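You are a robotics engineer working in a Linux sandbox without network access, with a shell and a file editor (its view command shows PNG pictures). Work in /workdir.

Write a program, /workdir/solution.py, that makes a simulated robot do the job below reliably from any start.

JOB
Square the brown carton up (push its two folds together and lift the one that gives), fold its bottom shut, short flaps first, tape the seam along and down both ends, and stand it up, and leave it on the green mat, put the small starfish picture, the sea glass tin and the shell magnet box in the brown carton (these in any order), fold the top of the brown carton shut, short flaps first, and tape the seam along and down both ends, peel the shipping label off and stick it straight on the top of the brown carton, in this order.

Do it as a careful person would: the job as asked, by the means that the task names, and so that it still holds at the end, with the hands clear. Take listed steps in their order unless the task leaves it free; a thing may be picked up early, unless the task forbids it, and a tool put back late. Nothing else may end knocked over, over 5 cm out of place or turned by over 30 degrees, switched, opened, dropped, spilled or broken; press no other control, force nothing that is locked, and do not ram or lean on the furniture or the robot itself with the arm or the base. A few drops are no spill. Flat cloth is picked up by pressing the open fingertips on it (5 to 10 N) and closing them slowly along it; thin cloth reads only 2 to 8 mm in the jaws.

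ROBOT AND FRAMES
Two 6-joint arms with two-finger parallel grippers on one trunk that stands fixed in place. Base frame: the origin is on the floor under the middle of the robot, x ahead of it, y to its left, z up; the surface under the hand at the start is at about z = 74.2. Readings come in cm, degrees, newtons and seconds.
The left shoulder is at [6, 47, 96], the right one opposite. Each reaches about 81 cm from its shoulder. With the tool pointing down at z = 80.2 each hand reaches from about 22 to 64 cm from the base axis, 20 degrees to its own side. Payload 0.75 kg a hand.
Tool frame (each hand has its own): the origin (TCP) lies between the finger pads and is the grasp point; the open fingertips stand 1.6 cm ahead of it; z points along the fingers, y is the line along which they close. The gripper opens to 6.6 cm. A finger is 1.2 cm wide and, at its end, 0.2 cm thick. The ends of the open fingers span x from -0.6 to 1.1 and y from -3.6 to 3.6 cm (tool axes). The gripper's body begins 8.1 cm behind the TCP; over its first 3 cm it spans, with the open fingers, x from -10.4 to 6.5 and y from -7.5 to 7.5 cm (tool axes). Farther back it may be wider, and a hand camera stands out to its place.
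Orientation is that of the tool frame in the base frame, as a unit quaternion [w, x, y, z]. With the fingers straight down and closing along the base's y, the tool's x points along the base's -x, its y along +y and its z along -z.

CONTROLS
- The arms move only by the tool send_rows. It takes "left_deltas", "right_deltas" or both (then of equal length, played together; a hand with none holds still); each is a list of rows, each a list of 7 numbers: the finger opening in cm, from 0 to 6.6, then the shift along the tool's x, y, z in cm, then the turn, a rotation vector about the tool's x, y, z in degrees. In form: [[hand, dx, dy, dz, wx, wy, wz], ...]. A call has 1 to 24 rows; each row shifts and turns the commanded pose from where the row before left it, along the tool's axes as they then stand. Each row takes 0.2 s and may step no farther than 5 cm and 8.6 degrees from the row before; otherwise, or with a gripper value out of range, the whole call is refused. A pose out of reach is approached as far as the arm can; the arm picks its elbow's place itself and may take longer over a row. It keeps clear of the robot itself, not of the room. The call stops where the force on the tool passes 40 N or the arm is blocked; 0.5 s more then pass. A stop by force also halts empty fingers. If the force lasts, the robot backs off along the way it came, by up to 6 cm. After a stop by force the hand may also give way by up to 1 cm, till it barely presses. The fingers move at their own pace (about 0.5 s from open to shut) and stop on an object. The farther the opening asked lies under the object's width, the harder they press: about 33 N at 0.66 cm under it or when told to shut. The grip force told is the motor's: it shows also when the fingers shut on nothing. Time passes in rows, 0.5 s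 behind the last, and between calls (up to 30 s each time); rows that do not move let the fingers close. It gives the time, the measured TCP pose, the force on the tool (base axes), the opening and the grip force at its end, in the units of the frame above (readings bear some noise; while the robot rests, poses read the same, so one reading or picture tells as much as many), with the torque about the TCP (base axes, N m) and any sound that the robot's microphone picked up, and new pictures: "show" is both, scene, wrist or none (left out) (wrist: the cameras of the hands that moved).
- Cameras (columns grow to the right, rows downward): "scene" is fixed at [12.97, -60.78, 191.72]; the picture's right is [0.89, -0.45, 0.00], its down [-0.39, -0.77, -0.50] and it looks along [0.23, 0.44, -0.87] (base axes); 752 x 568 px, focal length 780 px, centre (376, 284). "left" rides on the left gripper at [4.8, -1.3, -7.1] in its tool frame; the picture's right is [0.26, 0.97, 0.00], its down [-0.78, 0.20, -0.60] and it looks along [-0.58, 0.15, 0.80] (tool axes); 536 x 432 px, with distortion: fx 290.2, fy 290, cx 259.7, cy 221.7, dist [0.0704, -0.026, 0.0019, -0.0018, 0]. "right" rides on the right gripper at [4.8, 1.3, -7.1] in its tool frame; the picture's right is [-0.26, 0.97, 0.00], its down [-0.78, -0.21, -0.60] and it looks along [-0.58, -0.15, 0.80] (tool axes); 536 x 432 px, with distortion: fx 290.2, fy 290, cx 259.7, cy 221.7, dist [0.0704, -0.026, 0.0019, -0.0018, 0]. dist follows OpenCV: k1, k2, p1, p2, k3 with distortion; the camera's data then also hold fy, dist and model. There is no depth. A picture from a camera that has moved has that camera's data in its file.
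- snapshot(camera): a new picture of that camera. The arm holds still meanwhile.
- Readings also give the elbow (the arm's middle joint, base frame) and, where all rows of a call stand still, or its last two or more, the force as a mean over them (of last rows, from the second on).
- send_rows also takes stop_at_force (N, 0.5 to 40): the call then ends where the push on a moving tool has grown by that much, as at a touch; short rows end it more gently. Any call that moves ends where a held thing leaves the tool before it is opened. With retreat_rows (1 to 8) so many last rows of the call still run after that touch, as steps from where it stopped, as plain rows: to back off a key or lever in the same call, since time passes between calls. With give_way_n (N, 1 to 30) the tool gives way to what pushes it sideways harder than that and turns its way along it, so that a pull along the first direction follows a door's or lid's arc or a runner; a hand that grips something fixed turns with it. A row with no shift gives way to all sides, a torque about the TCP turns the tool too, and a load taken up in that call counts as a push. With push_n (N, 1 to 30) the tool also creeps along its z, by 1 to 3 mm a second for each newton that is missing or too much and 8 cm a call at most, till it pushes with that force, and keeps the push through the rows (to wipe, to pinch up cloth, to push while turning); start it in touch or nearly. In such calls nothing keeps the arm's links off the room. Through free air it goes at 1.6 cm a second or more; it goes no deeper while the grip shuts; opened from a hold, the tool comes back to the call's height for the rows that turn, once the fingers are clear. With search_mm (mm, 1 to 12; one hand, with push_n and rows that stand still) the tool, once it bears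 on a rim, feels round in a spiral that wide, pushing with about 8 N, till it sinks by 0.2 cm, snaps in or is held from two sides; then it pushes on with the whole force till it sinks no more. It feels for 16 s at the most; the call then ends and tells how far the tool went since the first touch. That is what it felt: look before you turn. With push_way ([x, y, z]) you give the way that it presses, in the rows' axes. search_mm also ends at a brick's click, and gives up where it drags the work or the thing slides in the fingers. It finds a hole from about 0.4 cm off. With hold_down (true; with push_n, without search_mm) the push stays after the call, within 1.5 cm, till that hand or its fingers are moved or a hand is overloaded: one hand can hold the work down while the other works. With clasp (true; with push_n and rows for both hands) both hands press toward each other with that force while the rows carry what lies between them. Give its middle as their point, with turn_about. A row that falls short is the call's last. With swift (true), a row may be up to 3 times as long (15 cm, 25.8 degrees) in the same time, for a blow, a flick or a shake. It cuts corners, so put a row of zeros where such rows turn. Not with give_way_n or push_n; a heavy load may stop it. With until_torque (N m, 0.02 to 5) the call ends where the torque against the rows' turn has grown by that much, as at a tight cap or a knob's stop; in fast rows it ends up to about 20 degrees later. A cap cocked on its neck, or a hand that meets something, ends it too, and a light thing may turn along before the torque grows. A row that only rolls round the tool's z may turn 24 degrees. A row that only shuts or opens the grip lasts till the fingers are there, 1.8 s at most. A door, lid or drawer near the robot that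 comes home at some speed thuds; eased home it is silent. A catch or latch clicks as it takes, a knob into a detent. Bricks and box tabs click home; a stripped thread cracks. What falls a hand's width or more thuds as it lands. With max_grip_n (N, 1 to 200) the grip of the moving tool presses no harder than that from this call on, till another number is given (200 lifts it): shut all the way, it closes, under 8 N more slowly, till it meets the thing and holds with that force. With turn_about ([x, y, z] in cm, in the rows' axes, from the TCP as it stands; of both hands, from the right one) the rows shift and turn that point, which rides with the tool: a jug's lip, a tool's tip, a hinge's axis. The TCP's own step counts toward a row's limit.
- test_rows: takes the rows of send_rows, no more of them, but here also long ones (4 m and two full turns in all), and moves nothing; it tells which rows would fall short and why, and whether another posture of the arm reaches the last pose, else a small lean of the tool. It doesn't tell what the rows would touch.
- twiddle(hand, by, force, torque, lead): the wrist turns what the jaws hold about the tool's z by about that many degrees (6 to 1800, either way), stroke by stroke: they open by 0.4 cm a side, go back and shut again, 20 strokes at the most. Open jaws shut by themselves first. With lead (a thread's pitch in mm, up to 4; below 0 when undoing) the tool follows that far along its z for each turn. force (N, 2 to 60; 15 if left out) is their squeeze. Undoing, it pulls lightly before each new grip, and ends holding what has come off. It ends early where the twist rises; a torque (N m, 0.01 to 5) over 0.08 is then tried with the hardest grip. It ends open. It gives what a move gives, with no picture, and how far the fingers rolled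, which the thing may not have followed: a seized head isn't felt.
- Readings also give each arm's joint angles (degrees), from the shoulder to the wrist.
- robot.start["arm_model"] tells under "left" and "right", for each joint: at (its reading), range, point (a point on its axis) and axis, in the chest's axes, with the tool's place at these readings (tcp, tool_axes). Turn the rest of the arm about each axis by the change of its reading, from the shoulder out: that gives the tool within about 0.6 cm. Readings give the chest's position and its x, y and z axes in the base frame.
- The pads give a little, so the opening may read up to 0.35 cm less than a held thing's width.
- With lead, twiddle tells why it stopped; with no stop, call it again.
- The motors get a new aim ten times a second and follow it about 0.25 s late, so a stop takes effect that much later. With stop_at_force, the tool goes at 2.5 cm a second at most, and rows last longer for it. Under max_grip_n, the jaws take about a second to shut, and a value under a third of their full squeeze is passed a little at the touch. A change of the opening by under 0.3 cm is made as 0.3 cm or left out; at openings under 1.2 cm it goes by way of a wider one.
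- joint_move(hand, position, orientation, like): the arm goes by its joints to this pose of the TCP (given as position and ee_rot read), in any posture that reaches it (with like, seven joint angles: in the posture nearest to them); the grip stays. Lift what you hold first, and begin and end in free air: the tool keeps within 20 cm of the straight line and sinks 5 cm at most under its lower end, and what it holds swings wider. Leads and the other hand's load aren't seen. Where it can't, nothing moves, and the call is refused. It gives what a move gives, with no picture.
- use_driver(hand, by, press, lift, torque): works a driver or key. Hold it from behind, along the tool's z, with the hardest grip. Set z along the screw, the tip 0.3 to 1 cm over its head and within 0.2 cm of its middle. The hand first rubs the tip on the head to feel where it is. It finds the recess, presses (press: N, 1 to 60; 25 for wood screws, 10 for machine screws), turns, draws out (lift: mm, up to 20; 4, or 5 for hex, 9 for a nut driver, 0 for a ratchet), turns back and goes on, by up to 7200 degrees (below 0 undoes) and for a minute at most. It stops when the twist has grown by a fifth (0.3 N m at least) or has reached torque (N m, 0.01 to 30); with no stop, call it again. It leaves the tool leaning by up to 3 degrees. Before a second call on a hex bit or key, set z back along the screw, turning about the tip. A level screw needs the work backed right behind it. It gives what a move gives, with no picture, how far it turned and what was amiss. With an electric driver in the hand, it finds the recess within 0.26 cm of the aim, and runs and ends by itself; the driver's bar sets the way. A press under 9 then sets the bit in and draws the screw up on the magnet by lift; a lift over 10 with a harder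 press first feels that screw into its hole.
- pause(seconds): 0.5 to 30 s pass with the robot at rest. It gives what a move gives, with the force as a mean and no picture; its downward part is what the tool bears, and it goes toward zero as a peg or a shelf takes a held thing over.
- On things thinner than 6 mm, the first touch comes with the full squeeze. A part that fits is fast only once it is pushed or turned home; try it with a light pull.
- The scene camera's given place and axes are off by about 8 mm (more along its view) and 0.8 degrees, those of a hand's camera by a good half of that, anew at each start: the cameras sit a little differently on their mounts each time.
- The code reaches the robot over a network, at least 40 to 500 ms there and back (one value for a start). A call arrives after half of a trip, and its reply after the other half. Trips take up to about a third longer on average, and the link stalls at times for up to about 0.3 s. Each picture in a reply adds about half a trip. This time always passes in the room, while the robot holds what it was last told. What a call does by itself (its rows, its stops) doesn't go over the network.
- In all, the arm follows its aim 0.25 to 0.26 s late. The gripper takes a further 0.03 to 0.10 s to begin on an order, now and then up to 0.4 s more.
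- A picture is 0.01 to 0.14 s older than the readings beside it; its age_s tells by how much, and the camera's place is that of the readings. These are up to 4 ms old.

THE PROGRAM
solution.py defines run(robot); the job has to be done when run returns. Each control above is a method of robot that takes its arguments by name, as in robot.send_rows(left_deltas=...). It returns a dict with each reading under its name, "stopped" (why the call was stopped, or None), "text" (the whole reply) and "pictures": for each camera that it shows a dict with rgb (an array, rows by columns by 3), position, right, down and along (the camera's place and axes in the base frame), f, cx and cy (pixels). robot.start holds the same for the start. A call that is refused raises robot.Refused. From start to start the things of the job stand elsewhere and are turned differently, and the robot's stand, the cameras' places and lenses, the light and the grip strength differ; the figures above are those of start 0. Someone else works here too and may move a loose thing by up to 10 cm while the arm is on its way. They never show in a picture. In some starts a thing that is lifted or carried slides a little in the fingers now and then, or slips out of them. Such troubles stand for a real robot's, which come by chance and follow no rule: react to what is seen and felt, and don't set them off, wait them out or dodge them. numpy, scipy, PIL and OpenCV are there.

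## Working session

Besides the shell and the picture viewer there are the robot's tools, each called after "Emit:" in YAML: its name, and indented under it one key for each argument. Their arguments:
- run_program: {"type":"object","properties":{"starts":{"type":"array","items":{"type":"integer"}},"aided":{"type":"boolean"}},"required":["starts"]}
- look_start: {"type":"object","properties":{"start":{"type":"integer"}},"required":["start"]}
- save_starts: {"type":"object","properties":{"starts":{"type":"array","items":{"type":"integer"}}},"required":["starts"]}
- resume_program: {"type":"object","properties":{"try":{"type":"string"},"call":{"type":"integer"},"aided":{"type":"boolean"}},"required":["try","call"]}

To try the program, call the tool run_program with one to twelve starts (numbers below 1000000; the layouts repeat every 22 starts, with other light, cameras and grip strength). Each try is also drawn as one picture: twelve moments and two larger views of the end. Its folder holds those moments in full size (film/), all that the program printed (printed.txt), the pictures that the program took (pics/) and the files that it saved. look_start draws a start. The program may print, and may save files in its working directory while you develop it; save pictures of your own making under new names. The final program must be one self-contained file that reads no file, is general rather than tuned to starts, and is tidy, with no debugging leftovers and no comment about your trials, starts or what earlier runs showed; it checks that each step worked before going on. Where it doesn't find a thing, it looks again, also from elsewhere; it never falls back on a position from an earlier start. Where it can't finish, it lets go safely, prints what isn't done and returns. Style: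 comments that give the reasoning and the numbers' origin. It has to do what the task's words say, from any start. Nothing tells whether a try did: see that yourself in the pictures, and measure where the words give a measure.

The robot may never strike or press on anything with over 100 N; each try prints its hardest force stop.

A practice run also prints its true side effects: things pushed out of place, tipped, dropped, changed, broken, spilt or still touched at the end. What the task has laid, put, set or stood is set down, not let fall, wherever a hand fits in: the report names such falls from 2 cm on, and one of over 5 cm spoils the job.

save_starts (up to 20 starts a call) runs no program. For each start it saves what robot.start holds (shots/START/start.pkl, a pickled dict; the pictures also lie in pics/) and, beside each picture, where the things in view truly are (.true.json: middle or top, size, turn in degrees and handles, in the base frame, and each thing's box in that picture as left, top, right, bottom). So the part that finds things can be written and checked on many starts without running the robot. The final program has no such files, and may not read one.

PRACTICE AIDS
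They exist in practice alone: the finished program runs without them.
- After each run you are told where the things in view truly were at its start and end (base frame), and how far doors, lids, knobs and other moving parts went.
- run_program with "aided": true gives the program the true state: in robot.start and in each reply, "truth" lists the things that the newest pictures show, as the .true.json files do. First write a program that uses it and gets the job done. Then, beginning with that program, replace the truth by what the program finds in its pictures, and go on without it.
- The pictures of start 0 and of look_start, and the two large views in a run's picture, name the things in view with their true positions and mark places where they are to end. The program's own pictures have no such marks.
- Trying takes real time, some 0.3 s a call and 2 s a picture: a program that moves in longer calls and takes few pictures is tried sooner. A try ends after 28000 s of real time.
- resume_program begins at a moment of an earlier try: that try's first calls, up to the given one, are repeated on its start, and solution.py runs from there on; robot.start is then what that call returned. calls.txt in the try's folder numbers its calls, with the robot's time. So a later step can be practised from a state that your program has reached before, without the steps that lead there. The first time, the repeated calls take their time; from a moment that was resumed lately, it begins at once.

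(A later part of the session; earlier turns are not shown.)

```bash
cd /workdir; cat src/h_gun.py; cat src/l_job.py src/z_run.py
```

```text
# ----------------------------------------------------------------------------
# Taking the tape gun up and putting it back.
# ----------------------------------------------------------------------------
ROLLER = vec(14.15, -5.1, 76.9)  # in the gun's frame; its radius is 1.2
GUN_GRIP = pose((-3.5, -1.7, 76.6), pointing(X, 0, X))  # at the root of the handle, as near the weight as can be
SWIVEL = 4.8  # degrees by which its nose sinks round the pads, give or take 1.5
GUN_ROLL = ((drum(3.6, 0.8, 5.15, (74.6, 79.4)), 2), (drum(3.6, 0.8, 3.5, 79.4), 1))  # the tape and its hub
OVER, BESIDE = (7, 6, 30), (17, 4, 45)  # clear of the carton: see gun_pose()
GUN_BALLS = np.array([(3.9, 0.8, 76.9, 6.3), (*ROLLER, 2.8), (10, -3, 76.9, 3.5)] + [(x, -1.7, 76.9, 2) for x in (-8, -11, -14)])


def gun_in_hand(seat, swivel):
    """The gun's pose in the tool frame when it is off its seat by so much, and its nose has sunk round the pads."""
    pads = pose(GUN_GRIP[:3, 3] - 0.9 * Z)
    return inv(GUN_GRIP) @ pads @ pose(R=rot(Y, swivel)) @ inv(pads) @ pose(seat)


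def handy_place(M):
    """The nearest place where the gun points about ahead and is near enough for the shoulder to lift it."""
    return level_pose(np.clip(M[0, 3], 44, 49), np.clip(M[1, 3], -46, -38), np.clip(heading(M[:, 0]), -15, -5))


def lies_at(M, goal):
    return steps_between(M, goal, 2, 8) == 1


class GunHandling(Folding):
    gun_home = None  # where it lay before the robot touched it
    gun_astray = False  # it has not been seen at its handy place since it was last touched
    gun_seat = gun_width = None  # how the hand's camera saw it sit, and the fingers' opening then
    gun_swivel, gun_grip = SWIVEL, GUN_GRIP  # how far its nose is taken to have sunk, and the tool's pose on it

    def gun_pose(self, x, z, lean):
        """The tool's pose with the roller's axis at (x, z) in the rim's frame, and the gun leaning toward +x."""
        R = rot(Y, lean) @ np.column_stack([-Z, X, -Y])
        return self.carton.rim @ pose(vec(x, 0, z) - R @ ROLLER, R) @ self.gun_grip

    def hold_gun(self, swivel):
        """The handle is 2.2 cm thick and the gun weighs 4 N, which draw it out of the pads by some 3 mm."""
        gun = gun_in_hand(0.3 * X, swivel)
        self.gun_swivel, self.gun_grip = swivel, inv(gun)
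        balls = np.column_stack([place(gun, GUN_BALLS[:, :3]), GUN_BALLS[:, 3]])
        self.right.carry(1.5, balls, 4.0, place(gun, (2, -0.5, 76.9)), place(gun, ROLLER))

    def gun_path(self, home):
        """Tool poses to look at the gun, to reach it, and to raise it.

        Lifted flat, the gun swivels in the fingers, so it is rolled on to its edge with its nose on the table.
        The hand begins with 11 degrees of that roll, which keeps the forearm off the end of its turn.
        """
        def rolled(point, roll, dip=0):
            return home @ pose(point, rot(Y, dip) @ rot(X, roll)) @ pose(-point)

        # The camera sees nothing beyond its own side of the hand, so the hand looks from a tipped pose.
        look = rolled(GUN_GRIP[:3, 3], 30) @ pose((-2, -1.7, 91), pointing(X, 28, X))
        reach = [rolled(GUN_GRIP[:3, 3], 11) @ GUN_GRIP @ pose(-back * Z) for back in (6, 0)]
        nose = vec(ROLLER[0], ROLLER[1] - 1.2, TABLE)
        options = [[look] + reach + [shifted(rolled(nose, roll, dip), lift * Z) @ GUN_GRIP
                                     for roll, dip, lift in ((25, 1, 0), (most, 3, 0), (most, 5, 9))] for most in (60, 52, 45, 38)]
        return max(options, key=lambda path: min(self.right.posture(path)[1], 5))

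    def carrying_path(self, raised):
        """On from the raised gun's pose, low over the table and round the leaflet, to beside the carton."""
        roller = inv(self.gun_grip) @ pose(ROLLER)
        first, last, path = raised @ roller, self.gun_pose(*BESIDE) @ roller, []
        for share, back in ((0.2, 3), (0.4, 5), (0.6, 5), (0.8, 3), (1, 0)):
            M = shifted(blend(first, last, share), -back * X)
            M[2, 3] = np.interp(share, (0, 0.3, 0.75, 1), (first[2, 3], TABLE + 6, TABLE + 7, last[2, 3]))
            path.append(M @ inv(roller))
        return path

    def grip_handle(self, path):
        """Go in from one pose to the other and shut the hand on the gun's handle.  False if it is not there."""
        right = self.right
        self.go({right: path[0]}, 1.5)
        self.settle(right)
        if not self.creep(right, path[1]):
            return False
        self.settle(right)
        self.set_grip(0, right, max_grip_n=200)
        return 1.6 < right.width < 2.7

    def release_handle(self):
        self.right.carry()
        self.set_grip(5, self.right)
        self.go({self.right: self.right.aim @ pose(-7 * Z)}, 1.5)

    def take_gun(self, then):
        """Take the gun from a handy place and bring it beside the carton, in a posture that suits the poses to come."""
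        right = self.right

        def choose(M):
            path = self.gun_path(M)
            return path + self.carrying_path(path[-1]) + then if lies_at(M, handy_place(M)) else path[:1]

        for _ in range(5):
            if self.gun_astray:
                self.slide_gun(handy_place(self.gun_home))
            before = self.places[GUN]
            path = self.reach_for(right, GUN, choose, 5)
            if self.gun_home is None or steps_between(self.places[GUN], before, 3, 12) > 1:  # someone else has moved it
                self.gun_home = self.places[GUN]
            self.gun_astray = True
            if len(path) > 1:
                if self.grip_handle(path[1:3]):
                    return self.raise_gun(path[3:6])
                self.release_handle()
        raise Trouble("the tape gun could not be gripped")

    def raise_gun(self, path):
        right = self.right
        del self.places[GUN]
        self.hold_gun(0)
        self.go({right: path[:2]}, 1.2, 5)
        # With its nose on the table the gun's swivel is known: later pictures are compared with this one.
        self.gun_seat = self.fit_gun((0, 0, 0, SWIVEL - 0.8), (0.5, 0.2, 0.5, 0.001))[0][:3]
        self.go({right: path[2]}, 1.2, 5)
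        self.gun_width = right.width
        self.hold_gun(SWIVEL)
        self.go({right: self.carrying_path(path[2])}, 1.5, 5)

    def note_gun_slipped(self):
        self.places[GUN] = pose((*place(self.right.read, 4 * Z)[:2], 0))
        self.set_grip(5, self.right)

    def slide_gun(self, goal):
        """Find the gun, and slide it along the table till it is seen to lie at the goal."""
        right = self.right

        def path(turn, pitch, lean):
            R = rot(X, lean) @ pointing(X, pitch, rot(Z, turn) @ X)
            here, there = (M @ pose(GUN_GRIP[:3, 3], R) for M in (self.places[GUN], goal))
            return [here @ pose(-back * Z) for back in (6, 0)] + [shifted(blend(here, there, t), 0.3 * Z) for t in (0.1, 0.5, 1)]

        for _ in range(4):
            self.survey(right, [GUN])
            self.gun_astray = not lies_at(self.places[GUN], goal)
            if not self.gun_astray:
                return
            boxes = self.things(but=GUN) + self.carton.boxes()
            slants = sorted(((pitch, lean) for pitch in (5, -15, 25, -35, 45) for lean in (0, 12, -12)), key=norm)
            best = right.roomiest([path(turn, *slant) for slant in slants for turn in (0, 180)], boxes, 1)
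            self.approach({right: best}, 5)
            if self.grip_handle(best[:2]):
                self.go({right: best[2:]}, 1, 4)
                self.places[GUN] = goal
            self.release_handle()
        raise Trouble("the tape gun could not be slid to its place")

    def fit_gun(self, start, spread):
        """Fit the seat and the swivel of gun_in_hand() to the roll of tape in the hand's own picture."""
        view = self.look(self.right)

        def parts(p):
            return [(place(self.right.read @ gun_in_hand(p[:3], p[3]), corners), number) for corners, number in GUN_ROLL]

        return view.match([ramp(view.blueness - view.redness, 0.1, 0.25), view.card], parts, start, spread, (16, 8, 4))

    def gun_sits_well(self, most_swivel):
        """It may swivel on in the fingers.  The picture shows only more than the usual, and that about 2 degrees short."""
        (*_, swivel), agreement = self.fit_gun((*self.gun_seat, 8), (0.001, 0.001, 0.001, 15))
        self.hold_gun(swivel + 2 if swivel > 6 and agreement > 0.7 else SWIVEL)
        seated = abs(self.gun_seat[0]) < 1.2 and abs(self.right.width - self.gun_width) < 0.13
        return seated and agreement > 0.88 and self.gun_swivel < most_swivel

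    def put_gun_down(self):
        right, goal = self.right, handy_place(self.gun_home)
        up = [P @ inv(GUN_GRIP) @ self.gun_grip for P in self.gun_path(goal)[2:]]
        way = self.carrying_path(up[-1])[::-1] + up[::-1]
        try:
            self.approach({right: way}, 0)
            self.go({right: way[1:-3]}, 1.5, 5)
            self.settle(right)
            self.go({right: way[-3:]}, 1, 5)
            self.release_handle()
            self.places[GUN] = goal
        except Slipped:
            self.note_gun_slipped()


# ----------------------------------------------------------------------------
# The job.
# ----------------------------------------------------------------------------
class Job(Labelling):
    def get_ready(self):
        for arm in self.arms:
            self.anchor(arm)
        self.find_mat()
        self.calibrate(5)

    def find_things(self):
        for arm, kinds in ((self.left, ITEMS + (LABEL,)), (self.right, (GUN,))):
            self.survey(arm, kinds)
            self.park(arm)

    def clear_up(self):
        self.slide_gun(self.gun_home)
        self.park(self.right, self.left)

    def steps(self):
        return [("find the mat and the carton", self.get_ready),
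                ("find the tape gun, the label and the three things", self.find_things),
                ("square the carton up", self.square_up),
                ("stand it with its bottom up", self.stand_on_top_flaps),
                ("calibrate on the part of the mat that it has freed", lambda: self.calibrate(9)),
                ("fold and tape its bottom", self.close_end),
                ("stand it up on the mat", self.turn_over),
                ("spread its long flaps", self.spread_long_flaps),
                ("put the three things in", self.load),
                ("fold and tape its top", self.close_end),
                ("peel the label off", self.peel_label),
                ("stick the label on", self.lay_label),
                ("smooth the label down", self.smooth_label),
                ("leave the tape gun in its place", self.clear_up)]

    def draw_back(self, arm):
        """Out of touch: back along the fingers, or with the gun up and away from the carton, as far as the range allows."""
        away = unit((arm.aim[:3, 3] - self.carton.frame[:3, 3]) * (1, 1, 0)) if self.carton else 0 * Z
        ways = [Z + away / 2, Z] if arm.weight else [-arm.aim[:3, 2], Z - arm.aim[:3, 2], Z]
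        for far in (7, 4):
            for way in ways:
                path = [arm.aim, shifted(arm.aim, far * unit(way))]
                if arm.leads_into(path):
                    return self.go({arm: path[1]}, 1)

    def back_off(self):
        """After a mishap: end all pushes, put down what is held and take the hands out of the way."""
        left, right = self.arms
        right.push = 0 * Z
        if right.weight and left.push.any():  # the tape would drag the carton, so that is held till the tape is cut
            with contextlib.suppress(Trouble):
                self.anchor(right)
                self.press({left: left.push})
                self.draw_back(right)
                self.draw_back(right)
        for arm in self.arms:
            arm.push = 0 * Z
            self.anchor(arm)
        for arm in self.arms:
            if not len(arm.load):
                arm.carry()
                self.set_grip(max(arm.grip, 2), arm)
            if np.abs(arm.q - PARK).max() > 5:
                self.draw_back(arm)
        if right.weight:
            self.put_gun_down()
        if self.item:
            self.put_item_back()
        self.park(right, left)

    def take_stock(self):
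        """Find the carton again, with its flaps wherever the step that was broken off has left them."""
        if self.carton is None:
            return
        if self.carton.stance == "lying":
            self.find_carton(self.carton, self.carton.squared(4), self.carton.squared(SPRUNG), skew=20)
            return
        sprung = [self.carton.but(flaps=(85, 85, 45, 45))] if min(self.carton.flaps[:2]) > 80 else []
        self.find_carton(self.carton, *sprung, skew=5, flaps=(0.1, 0.1, 20, 20))

    def attempt(self, name, step):
        """Do a step, with two more tries from a clean state.  False if it stays undone."""
        for tries in range(4):
            try:
                if tries:
                    self.back_off()
                    if tries == 3:
                        break
                    self.take_stock()
                step()
                return True
            except Exception as trouble:  # whatever it is, the hands must not be left pressing or holding
                print("Trouble on the way to %s: %s." % (name, trouble))
        return False


def run(robot):
    job = Job(robot)
    steps = job.steps()
    while steps and job.attempt(*steps[0]):
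        del steps[0]
    print("Not done: %s." % "; ".join(name for name, _ in steps) if steps else "The parcel is packed, taped and labelled.")
```

```bash
cd /workdir; cat src/b_arm.py
```

```text
# ----------------------------------------------------------------------------
# The arms: kinematics, collision model and a planner for moves in free air.
# Link lengths and ranges are those of robot.start["arm_model"].
# ----------------------------------------------------------------------------
TABLE = 74.0
LINKS = (((0, 0, 0), Z), ((0, 0, 0), Y), ((6, 0, 30), Y), ((0, 0, 20), Z), ((0, 0, 10), Y), ((0, 0, 10.5), Z))
LOW, HIGH = vec(-175, -104, 2, -175, -105, -175), vec(175, 70, 178, 175, 126, 175)
SLACK = -2.5  # a path may pass a limit by so many degrees; the hand then stays up to 2 cm off it
SWEEP = vec(1, 1, 0.8, 0.35, 0.4, 0.25)  # about the cm that the hand sweeps for a degree of each joint
GIVE = vec(0.33, 0.2, 0.22, 0.6, 0.3, 2.5)  # degrees that each joint yields to a N m (lag against torque read)
TIP = vec(0.25, 0, 1.6)  # middle of the fingertips, tool frame
PLINTH = (pose((-10, 0, 70)), vec(26, 70, 14))  # the robot's own platform


PARK = vec(-60, -15, 125, 0, 55, 0)  # beside the table, out of the scene camera's way


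def tip_at(p, R):
    return pose(p - R @ TIP, R)


def pointing(toward, tilt, x):
    """Tool axes with the fingers tipped from straight down toward a level direction, and the camera's side at x."""
    return axes(toward * sin(tilt) - Z * cos(tilt), x=x)


class Arm:
    def __init__(self, name):
        self.name = name
        self.side = 1 if name == "left" else -1
        self.shoulder = vec(6, 47 * self.side, 96)
        self.signs = vec(-1, 1, 1, -1, 1, -1) if name == "left" else np.ones(6)
        self.camera = pose((4.8, -1.26 * self.side, -7.14),
                           axes((-0.577, 0.153 * self.side, 0.802), x=vec(0.256 * self.side, 0.967, 0)))
        self.adjust(np.zeros(16))
        self.q = self.q_read = self.read = self.motors = self.told = self.sent = self.force = None
        self.width = self.grip = 6.6
        self.lean, self.trim = np.zeros(6), np.zeros(6)  # see command()
        self.push = np.zeros(3)  # force to exert, base axes
        self.carry()

    def carry(self, least=-1.0, balls=(), weight=0.0, balance=TIP, point=TIP):
        """Say what the hand holds (tool frame): the opening under which it is lost, its shape as balls
        (x, y, z, radius), its weight and where that acts, and the point that works on other things.
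        """
        self.least, self.load = least, np.reshape(balls, (-1, 4))
        self.weight, self.balance, self.point = weight, balance, point

    def adjust(self, errors):
        """Take on the calibration: what the joints' zeros, the shoulder and the camera's seat are off by."""
        self.zero = errors[:6]
        self.base = pose(self.shoulder + errors[6:9], rot_exp((*errors[9:11], 0)))
        self.mount = pose(R=rot_exp((*errors[14:], 0))) @ self.camera @ pose(errors[11:14])

    def take_reading(self, reply):
        w, x, y, z = reply[self.name + "_ee_rot"]
        self.told = pose(reply[self.name + "_position"], Rotation.from_quat([x, y, z, w]).as_matrix())
        self.motors = np.delete(np.array(reply[self.name + "_joint angles"], float), 2)  # the third never turns
        self.q_read = self.motors + self.zero
        self.read = self.fk(self.q_read)
        self.force = np.array(reply[self.name + "_wrist_force"], float)
        self.width = reply[self.name + "_gripper_width"]

    @property
    def aim(self):
        return self.fk(self.q)

    def frames(self, Q):
        """Origins and axes of the six joints and of the tool, for each row of joint angles."""
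        A = np.radians(np.atleast_2d(Q) * self.signs)
        p, R, out = np.tile(self.base[:3, 3], (len(A), 1)), np.tile(self.base[:3, :3], (len(A), 1, 1)), []
        for k, (offset, axis) in enumerate(LINKS):
            p = p + R @ vec(*offset)
            R = R @ Rotation.from_rotvec(A[:, k:k + 1] * axis).as_matrix()
            out.append((p, R))
        return out + [(p + 9.5 * R[:, :, 2], R)]

    def fk(self, q):
        p, R = self.frames(q)[-1]
        return pose(p[0], R[0])

    def ik(self, M):
        """Both elbow-up solutions (wrist flipped or not), and the reach that is left over."""
        M = inv(self.base) @ M
        w = M[:3, 3] - 20 * M[:3, 2]
        upper, fore, kink = np.hypot(6, 30), 30.0, heading((30, 6))
        d = np.clip(norm(w), 5, upper + fore - 1e-3)
        waist = heading(w)
        bend = np.degrees(np.arccos((d * d - upper ** 2 - fore ** 2) / (2 * upper * fore)))
        lift = np.degrees(np.arccos((d * d + upper ** 2 - fore ** 2) / (2 * upper * d)))
        shoulder, elbow = heading((w[2], norm(w[:2]))) - lift - kink, bend + kink
        W = (rot(Z, waist) @ rot(Y, shoulder + elbow)).T @ M[:3, :3]
        a, b, c = heading(W[:2, 2]), np.degrees(np.arccos(np.clip(W[2, 2], -1, 1))), heading((-W[2, 0], W[2, 1]))
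        wrists = ((a, b, c), (wrap(a + 180), -b, wrap(c + 180)))
        return [vec(waist, shoulder, elbow, *t) * self.signs for t in wrists], upper + fore - norm(w)

    def lag(self):
        """How far the working point is short of its aim."""
        return place(self.aim, self.point) - place(self.read, self.point)

    def reaching(self, point):
        """The easiest pose with the fingertips at a point: tipped away from the shoulder, short of a straight wrist."""
        away = (point - self.shoulder) * (1, 1, 0)
        return tip_at(point, pointing(unit(away), np.interp(norm(away), (32, 54), (3, 25)), -away))

    def follow(self, q, path):
        """Joint angles along the path, from q on, and their least margin to a limit in degrees."""
        Q, margin = [], np.inf
        for M in path:
            options, spare = self.ik(M)
            q = min((q + wrap(s - q) for s in options), key=lambda s: np.abs(s - q).sum())
            margin = min(margin, (q - self.zero - LOW).min(), (HIGH - q + self.zero).min(), 5 * spare)
            Q.append(q)
        return np.clip(Q, LOW + self.zero + 1, HIGH + self.zero - 1), margin

    def leads_into(self, path):
        """Whether the hand is at the start of a path, in a posture that keeps all of it in range."""
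        near = steps_between(self.aim, path[0], 3, 12) == 1
        return near and self.follow(self.q, densify([[self.aim] + path], 1, 3)[0])[1] >= SLACK

    def posture(self, path):
        """Joint angles along a path in the wrist posture that keeps all of it in range, and their margin."""
        dense = [path[0]] + densify([path], 3, 6)[0]
        options = [self.follow(q, dense) for q in self.ik(path[0])[0]]
        return max(options, key=lambda o: 100 * min(o[1], 8) - np.abs((o[0][0] - self.q) * SWEEP).sum())

    def room(self, path, boxes):
        """The least room in cm to obstacles, to joint limits and to a straight wrist; the fingers may touch the table."""
        Q, margin = self.posture(path)
        return min(margin / 4, np.abs(Q[:, 4]).min() / 7, self.clearance(Q, boxes, fingers=False).min())

    def roomiest(self, paths, boxes, enough):
        """The first path that has room enough, or else the one with the most."""
        rooms = []
        for path in paths:
            rooms.append(self.room(path, boxes))
            if rooms[-1] >= enough:
                break
        return paths[int(np.argmax(rooms))]

    def command(self, q):
        """The pose to send so that the joints come to rest at q.

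        Each joint stays behind its command by its friction, on the side that it last moved to, and
        the shoulder also sags with the arm's weight.  The figures are a fit to the joint readings
        after free moves; uncorrected they come to 2 cm at full reach.  trim holds the remainder.
        """
        self.lean = np.clip(self.lean + (q - self.q) / 0.2, -1, 1)
        self.q = q
        f = self.frames(q)
        out = [(f[k][0][0] - self.shoulder) @ f[0][1][0, :, 0] for k in (2, 4, 6)]
        weight = vec(0.091, 0.1, 0.042) @ out  # N m at the shoulder, from elbow, wrist and tool
        friction = vec(0.12, 0.52 + 0.055 * weight, 0.36, 0.18, 0.2, 0.2)
        sag = vec(0, 0.145 * weight - 0.45, 0.1, 0, 0, 0)
        at = f[6][0][0] + np.array([self.point, self.balance]) @ f[6][1][0].T
        forces = np.array([self.push, self.weight * Z])
        torque = [(R[0] @ axis) @ np.cross(at - p[0], forces).sum(0) / 100 for (p, R), (_, axis) in zip(f, LINKS)]
        motors = q - self.zero + self.lean * friction - sag + self.trim + GIVE * self.signs * torque
        return pose(self.shoulder) @ inv(self.base) @ self.fk(motors)

    def balls(self, Q):
        """Centres and radii of balls that cover fingers, gripper, cameras, load and links."""
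        w = self.grip / 2
        hand = [(x, s * (w + y), z, r) for s in (-1, 1)
                for x, y, z, r in ((0.25, 0.2, 1, 0.7), (0, 0.7, -1.5, 1.2), (0, 1.3, -5, 2))]
        hand += [(0, y, -10.3, 2.6) for y in (-5, 0, 5)]
        hand += [(-7.6, 0, -10.6, 3.2), (-4, 0, -12, 2.5), (4.8, 0, -8.8, 2.4), (0, 0, -14.5, 3.6), (0, 0, -20, 4)]
        hand = np.vstack([hand, self.load])
        f = self.frames(Q)
        centres, radii = [f[6][0][:, None] + np.einsum("nij,kj->nki", f[6][1], hand[:, :3])], list(hand[:, 3])
        for a, b, shares, r in ((2, 4, (0, 0.2, 0.4, 0.6, 0.8), 4), (1, 2, (0.4, 0.7), 5)):
            centres.append(np.stack([f[a][0] * (1 - t) + f[b][0] * t for t in shares], 1))
            radii += [r] * len(shares)
        return np.concatenate(centres, 1), np.array(radii)

    def shape(self):
        """Corners of convex parts that cover the arm as it stands: the two fingers first."""
        f = [pose(p[0], R[0]) for p, R in self.frames(self.q_read)]
        fingers = [np.vstack([block(f[6] @ pose((0.25, s * (self.width / 2 + 0.15), 1.5)), (1.0, 0.4, 0.3)),
                              block(f[6] @ pose((0, s * (self.width / 2 + 1.5), -6)), (2.8, 2.0, 0.1))]) for s in (-1, 1)]
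        hand = [block(f[6] @ pose((x, 0, z)), half) for x, z, half in
                ((0, -9.5, (3.5, 8, 3.5)), (-2, -11.5, (9.5, 3.5, 4)), (0, -18, (4, 4.5, 6)))]
        return fingers + hand + [np.vstack([block(f[a], 4.5), block(f[b], 5.5)]) for a, b in ((4, 2), (2, 1))]

    def clearance(self, Q, boxes, other=None, fingers=True):
        """Free space round the arm for each row of joint angles; boxes are (pose, half sizes)."""
        P, r = self.balls(Q)
        free = (P[..., 2] - TABLE - r)[:, 0 if fingers else 6:].min(1)
        base = (pose(self.shoulder - Z * 6), vec(9, 9, 10))
        for M, half in [PLINTH, base] + boxes:
            e = np.abs((P - M[:3, 3]) @ M[:3, :3]) - half
            gaps = norm(np.maximum(e, 0), axis=-1) + np.minimum(e.max(-1), 0) - r
            free = np.minimum(free, gaps[:, :-2 if M is base[0] else None].min(1))  # the upper arm sits on the base
        # From about 0.15 N m on, a load swivels between the fingers: that counts as an obstacle too.
        twist = np.cross(self.balance, self.frames(Q)[-1][1][:, 2])[:, 1] * self.weight
        free = np.minimum(free, 15 - np.abs(twist))
        if other:
            C, s = other.balls(other.q_read)
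            free = np.minimum(free, (norm(P[:, :, None] - C[0], axis=-1) - r[:, None] - s).min((1, 2)) - 1.5)
        return free


def joint_line(corners, step):
    out = [corners[0][None]]
    for a, b in zip(corners, corners[1:]):
        out.append(np.linspace(a, b, int(np.abs((b - a) * SWEEP).sum() / step) + 2)[1:])
    return np.vstack(out)


def plan(start, goal, clearance, margin=3.0):
    """Corners of a short joint path that keeps the margin, except close to its two ends."""
    ends, rng = clearance(np.array([start, goal])), np.random.default_rng(0)

    def keeps_clear(Q):
        allowed = [c - 0.3 + 0.12 * np.abs((Q - q) * SWEEP).sum(1) for c, q in zip(ends, (start, goal))]
        return clearance(Q) >= np.minimum(margin, np.minimum(*allowed))

    for spread in (0, 6, 12, 24, 48):  # up to two corners, ever farther from the straight line and mostly above it
        aside = rng.normal(size=(150 if spread else 1, 6)) / np.sqrt(SWEEP) - (0, 1, 0, 0, 0, 0)
        vias = np.clip(np.linspace(start, goal, len(aside)) + spread * aside, LOW + 8, HIGH - 8)
        nodes = np.vstack([start, goal, vias[keeps_clear(vias)]])
        is_free = functools.cache(lambda a, b: keeps_clear(joint_line(nodes[[a, b]], 3)).all())
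        lengths = norm((nodes[:, None] - nodes) * SWEEP, axis=-1)
        lengths += 3 * (lengths > 0)  # what a corner costs
        for index in np.argsort(lengths[0][:, None] + lengths + lengths[1], axis=None):
            a, b = divmod(int(index), len(nodes))
            if is_free(0, a) and is_free(b, 1) and is_free(a, b):
                return list(nodes[list(dict.fromkeys((0, a, b, 1)))])
    raise Trouble("no free way for the arm")


class Mover:
    """Moves both arms to poses in the base frame."""

    def __init__(self, robot):
        self.robot = robot
        self.left, self.right = self.arms = Arm("left"), Arm("right")
        self.heard = ""  # the sounds since a step last cleared this
        self.take(robot.start)
        for arm in self.arms:
            arm.q = arm.q_read

    def take(self, reply):
        self.reply = reply
        self.heard += "".join(line for line in reply.get("text", "").splitlines() if line.startswith("heard"))
        for arm in self.arms:
            arm.take_reading(reply)

    def other(self, arm):
        return self.left if arm is self.right else self.right

    def obstacles(self):
        return []

    def jump(self, arm, q):
        """Go straight to joint angles, by the joints.  False if the robot refuses that."""
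        sent = arm.command(q)
        x, y, z, w = Rotation.from_matrix(sent[:3, :3]).as_quat().tolist()
        try:
            self.take(self.robot.joint_move(hand=arm.name, position=sent[:3, 3].tolist(), orientation=[w, x, y, z],
                                            like=np.insert(q - arm.zero, 2, 0).tolist()))
        except self.robot.Refused:
            return False
        arm.sent = sent
        return True

    def anchor(self, arm):
        """Rows are relative, so the commanded pose has to be known: a joint move in place sets it."""
        arm.trim, arm.sent = np.zeros(6), arm.told
        self.jump(arm, arm.q_read)

    def play(self, tracks, push=None, **options):
        """Play joint paths of equal length, {arm: rows of joint angles}; push ramps to {arm: force}."""
        arms, done, count = list(tracks), 0, len(next(iter(tracks.values())))
        ramps = {arm: np.linspace(arm.push, force, count + 1)[1:] for arm, force in (push or {}).items()}
        while done < count:
            rows, index = {arm: [] for arm in arms}, []
            for k in range(done, count):
                if len(index) > 21:  # a call takes 24 rows, and a step may have to be split in three
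                    break
                for arm, ramp in ramps.items():
                    arm.push = ramp[k]
                split = densify([[arm.sent, arm.command(tracks[arm][k])] for arm in arms], 4.9, 8.4)
                for arm, poses in zip(arms, split):
                    for M in poses:
                        D, arm.sent = inv(arm.sent) @ M, M
                        rows[arm].append([float(arm.grip), *D[:3, 3].tolist(), *rot_log(D[:3, :3]).tolist()])
                index += [k] * len(split[0])
            self.take(self.robot.send_rows(**{arm.name + "_deltas": rows[arm] for arm in arms}, **options))
            done, stopped = index[-1] + 1, self.reply["stopped"]
            if stopped:  # that makes the measured pose the commanded one, also for a hand that was holding still
                for arm in self.arms:
                    arm.q, arm.sent = arm.q_read if arm in arms else arm.q, arm.told
                holding = {arm: arm.push for arm in self.arms if arm not in arms and arm.push.any()}
                if holding and "held thing left" in stopped:
                    self.press(holding)
            for arm in arms:
                if arm.width < arm.least:
                    arm.carry()
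                    arm.push = 0 * Z
                    raise Slipped("the %s hand lost its hold" % arm.name)
            if stopped:
                if "held thing left" not in stopped:
                    raise (Shortfall if "blocked" in stopped else Trouble)("the arm was stopped: " + stopped)
                # That stop also comes when card slides out from between open fingers, which does no harm.
                done = int(np.argmin(sum(np.abs((tracks[arm][:done] - arm.q) * SWEEP).sum(1) for arm in arms))) + 1
                done = min(max(done, index[0] + 1), count - 1) if index[0] < count - 1 else count
            elif "out of reach" in self.reply["text"]:
                goals = {arm: tracks[arm][done - 1] for arm in arms}
                for arm in arms:
                    self.anchor(arm)
                if any(steps_between(arm.read, arm.fk(q), 3, 12) > 1 or np.abs(arm.q - q).max() > 45 for arm, q in goals.items()):
                    raise Shortfall("a pose was out of reach")
                for arm, q in goals.items():
                    arm.q = q

    def go(self, paths, step=2.0, turn=6.0, **options):
        """Straight moves through {arm: pose or list of poses}; step and turn are those of one row."""
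        lists = [[arm.aim] + (p if isinstance(p, list) else [p]) for arm, p in paths.items()]
        tracks = {}
        for arm, path in zip(paths, densify(lists, step, turn)):
            tracks[arm], margin = arm.follow(arm.q, path)
            if margin < SLACK:
                raise Trouble("the path is out of the %s arm's range" % arm.name)
        self.play(tracks, **options)

    def nudge(self, arm, d, step=1.0):
        self.go({arm: shifted(arm.aim, d)}, step)

    def settle(self, *arms, within=0.2):
        """In free air: take out what the readings show to be left of the lag."""
        for _ in range(3):
            off = [arm for arm in arms if norm(arm.read[:3, 3] - arm.aim[:3, 3]) > within]
            if not off:
                break
            for arm in off:
                miss = arm.q - arm.q_read
                arm.trim = np.clip(arm.trim + miss, -3, 3)
                arm.lean = np.clip(arm.lean + miss / 0.4, -1, 1)
            self.play({arm: [arm.q] * 2 for arm in off})

    def press(self, forces, rows=5, **options):
        self.play({arm: np.array([arm.q] * rows) for arm in forces}, forces, **options)

    def feel(self, arm, way, reach):
        """Step along a way till the hand falls behind, and leave the aim at the touch.  False if nothing is there.

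        The forces read are mostly friction; 5 mm of lag are about 2 N.
        """
        first, lags = arm.aim, []
        for gone in np.arange(0.8, reach, 0.35):
            self.go({arm: shifted(first, way * gone)}, 0.2)
            lags.append(arm.lag() @ way)
            if lags[-1] > min(lags[-4:]) + 0.5:
                arm.q = arm.follow(arm.q, [shifted(first, way * (gone - lags[-1] + min(lags[-4:])))])[0][0]
                return True
        return False

    def creep(self, arm, goal):
        """Go to a pose in short steps, each worth about 10 N if it meets something.  False if it does."""
        way = unit(goal[:3, 3] - arm.aim[:3, 3])
        for M in densify([[arm.aim, goal]], 0.6, 3)[0]:
            self.go({arm: M})
            if arm.lag() @ way > 0.7:
                arm.q = arm.q_read
                return False
        return True

    def let_up(self, *arms):
        """End a push before the hands move on, or they would drag what they pressed."""
        self.go({arm: shifted(arm.aim, -0.8 * unit(arm.push)) for arm in arms}, 0.3, push={arm: 0 * Z for arm in arms})

    def set_grip(self, width, *arms, **options):
        for arm in arms:
            arm.grip = width
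        self.play({arm: np.array([arm.q] * 3) for arm in arms}, **options)

    def travel(self, arm, goal, then=(), grip=None):
        """Go round all obstacles to joint angles, or to a pose in a posture that suits the poses to come."""
        if goal.ndim == 2:
            (goal, *_), margin = arm.posture([goal] + list(then))
            if margin < SLACK:
                raise Trouble("the path is out of the %s arm's range" % arm.name)
        arm.grip, arm.trim, boxes = arm.grip if grip is None else grip, arm.trim / 2, self.obstacles()
        for last_try in (False, False, True):
            corners = plan(arm.q, goal, lambda Q: arm.clearance(Q, boxes, self.other(arm)))
            try:
                return self.trace(arm, corners)
            except Shortfall:
                if last_try:
                    raise

    def trace(self, arm, corners):
        """Follow straight lines between joint angles."""
        rows, step = [], 2 if arm.weight > 2 else 3.5  # far out, the shoulder cannot lift a load fast
        for leg in zip(corners, corners[1:]):
            Q = joint_line(leg, 0.6)
            p, R = arm.frames(Q)[-1]
            straight, last = np.nonzero(np.abs(Q[:, 4]) < 12)[0], 0
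            for k in range(1, len(Q)):
                if len(straight) and k == straight[0] + 1:  # rows cannot steer a wrist that is nearly straight
                    self.play({arm: rows + [Q[k - 1]]})
                    rows, last = [], straight[-1] if self.jump(arm, Q[straight[-1]]) else k - 1
                if k > last and (k == len(Q) - 1 or np.trace(R[last].T @ R[k + 1]) < 1 + 2 * cos(7.3)
                                 or norm(p[k + 1] - p[last]) > step or np.abs(Q[k + 1] - Q[last]).max() > 9):
                    rows, last = rows + [Q[k]], k
        self.play({arm: rows or [corners[-1]]})

    def approach(self, paths, grip):
        """Bring the hands to the first poses of {arm: path}."""
        for arm, path in paths.items():
            self.travel(arm, path[0], path[1:], grip)
        self.settle(*paths)

    def park(self, *arms):
        for arm in arms:
            if np.abs(arm.q - PARK).max() > 5:
                self.travel(arm, PARK)
```

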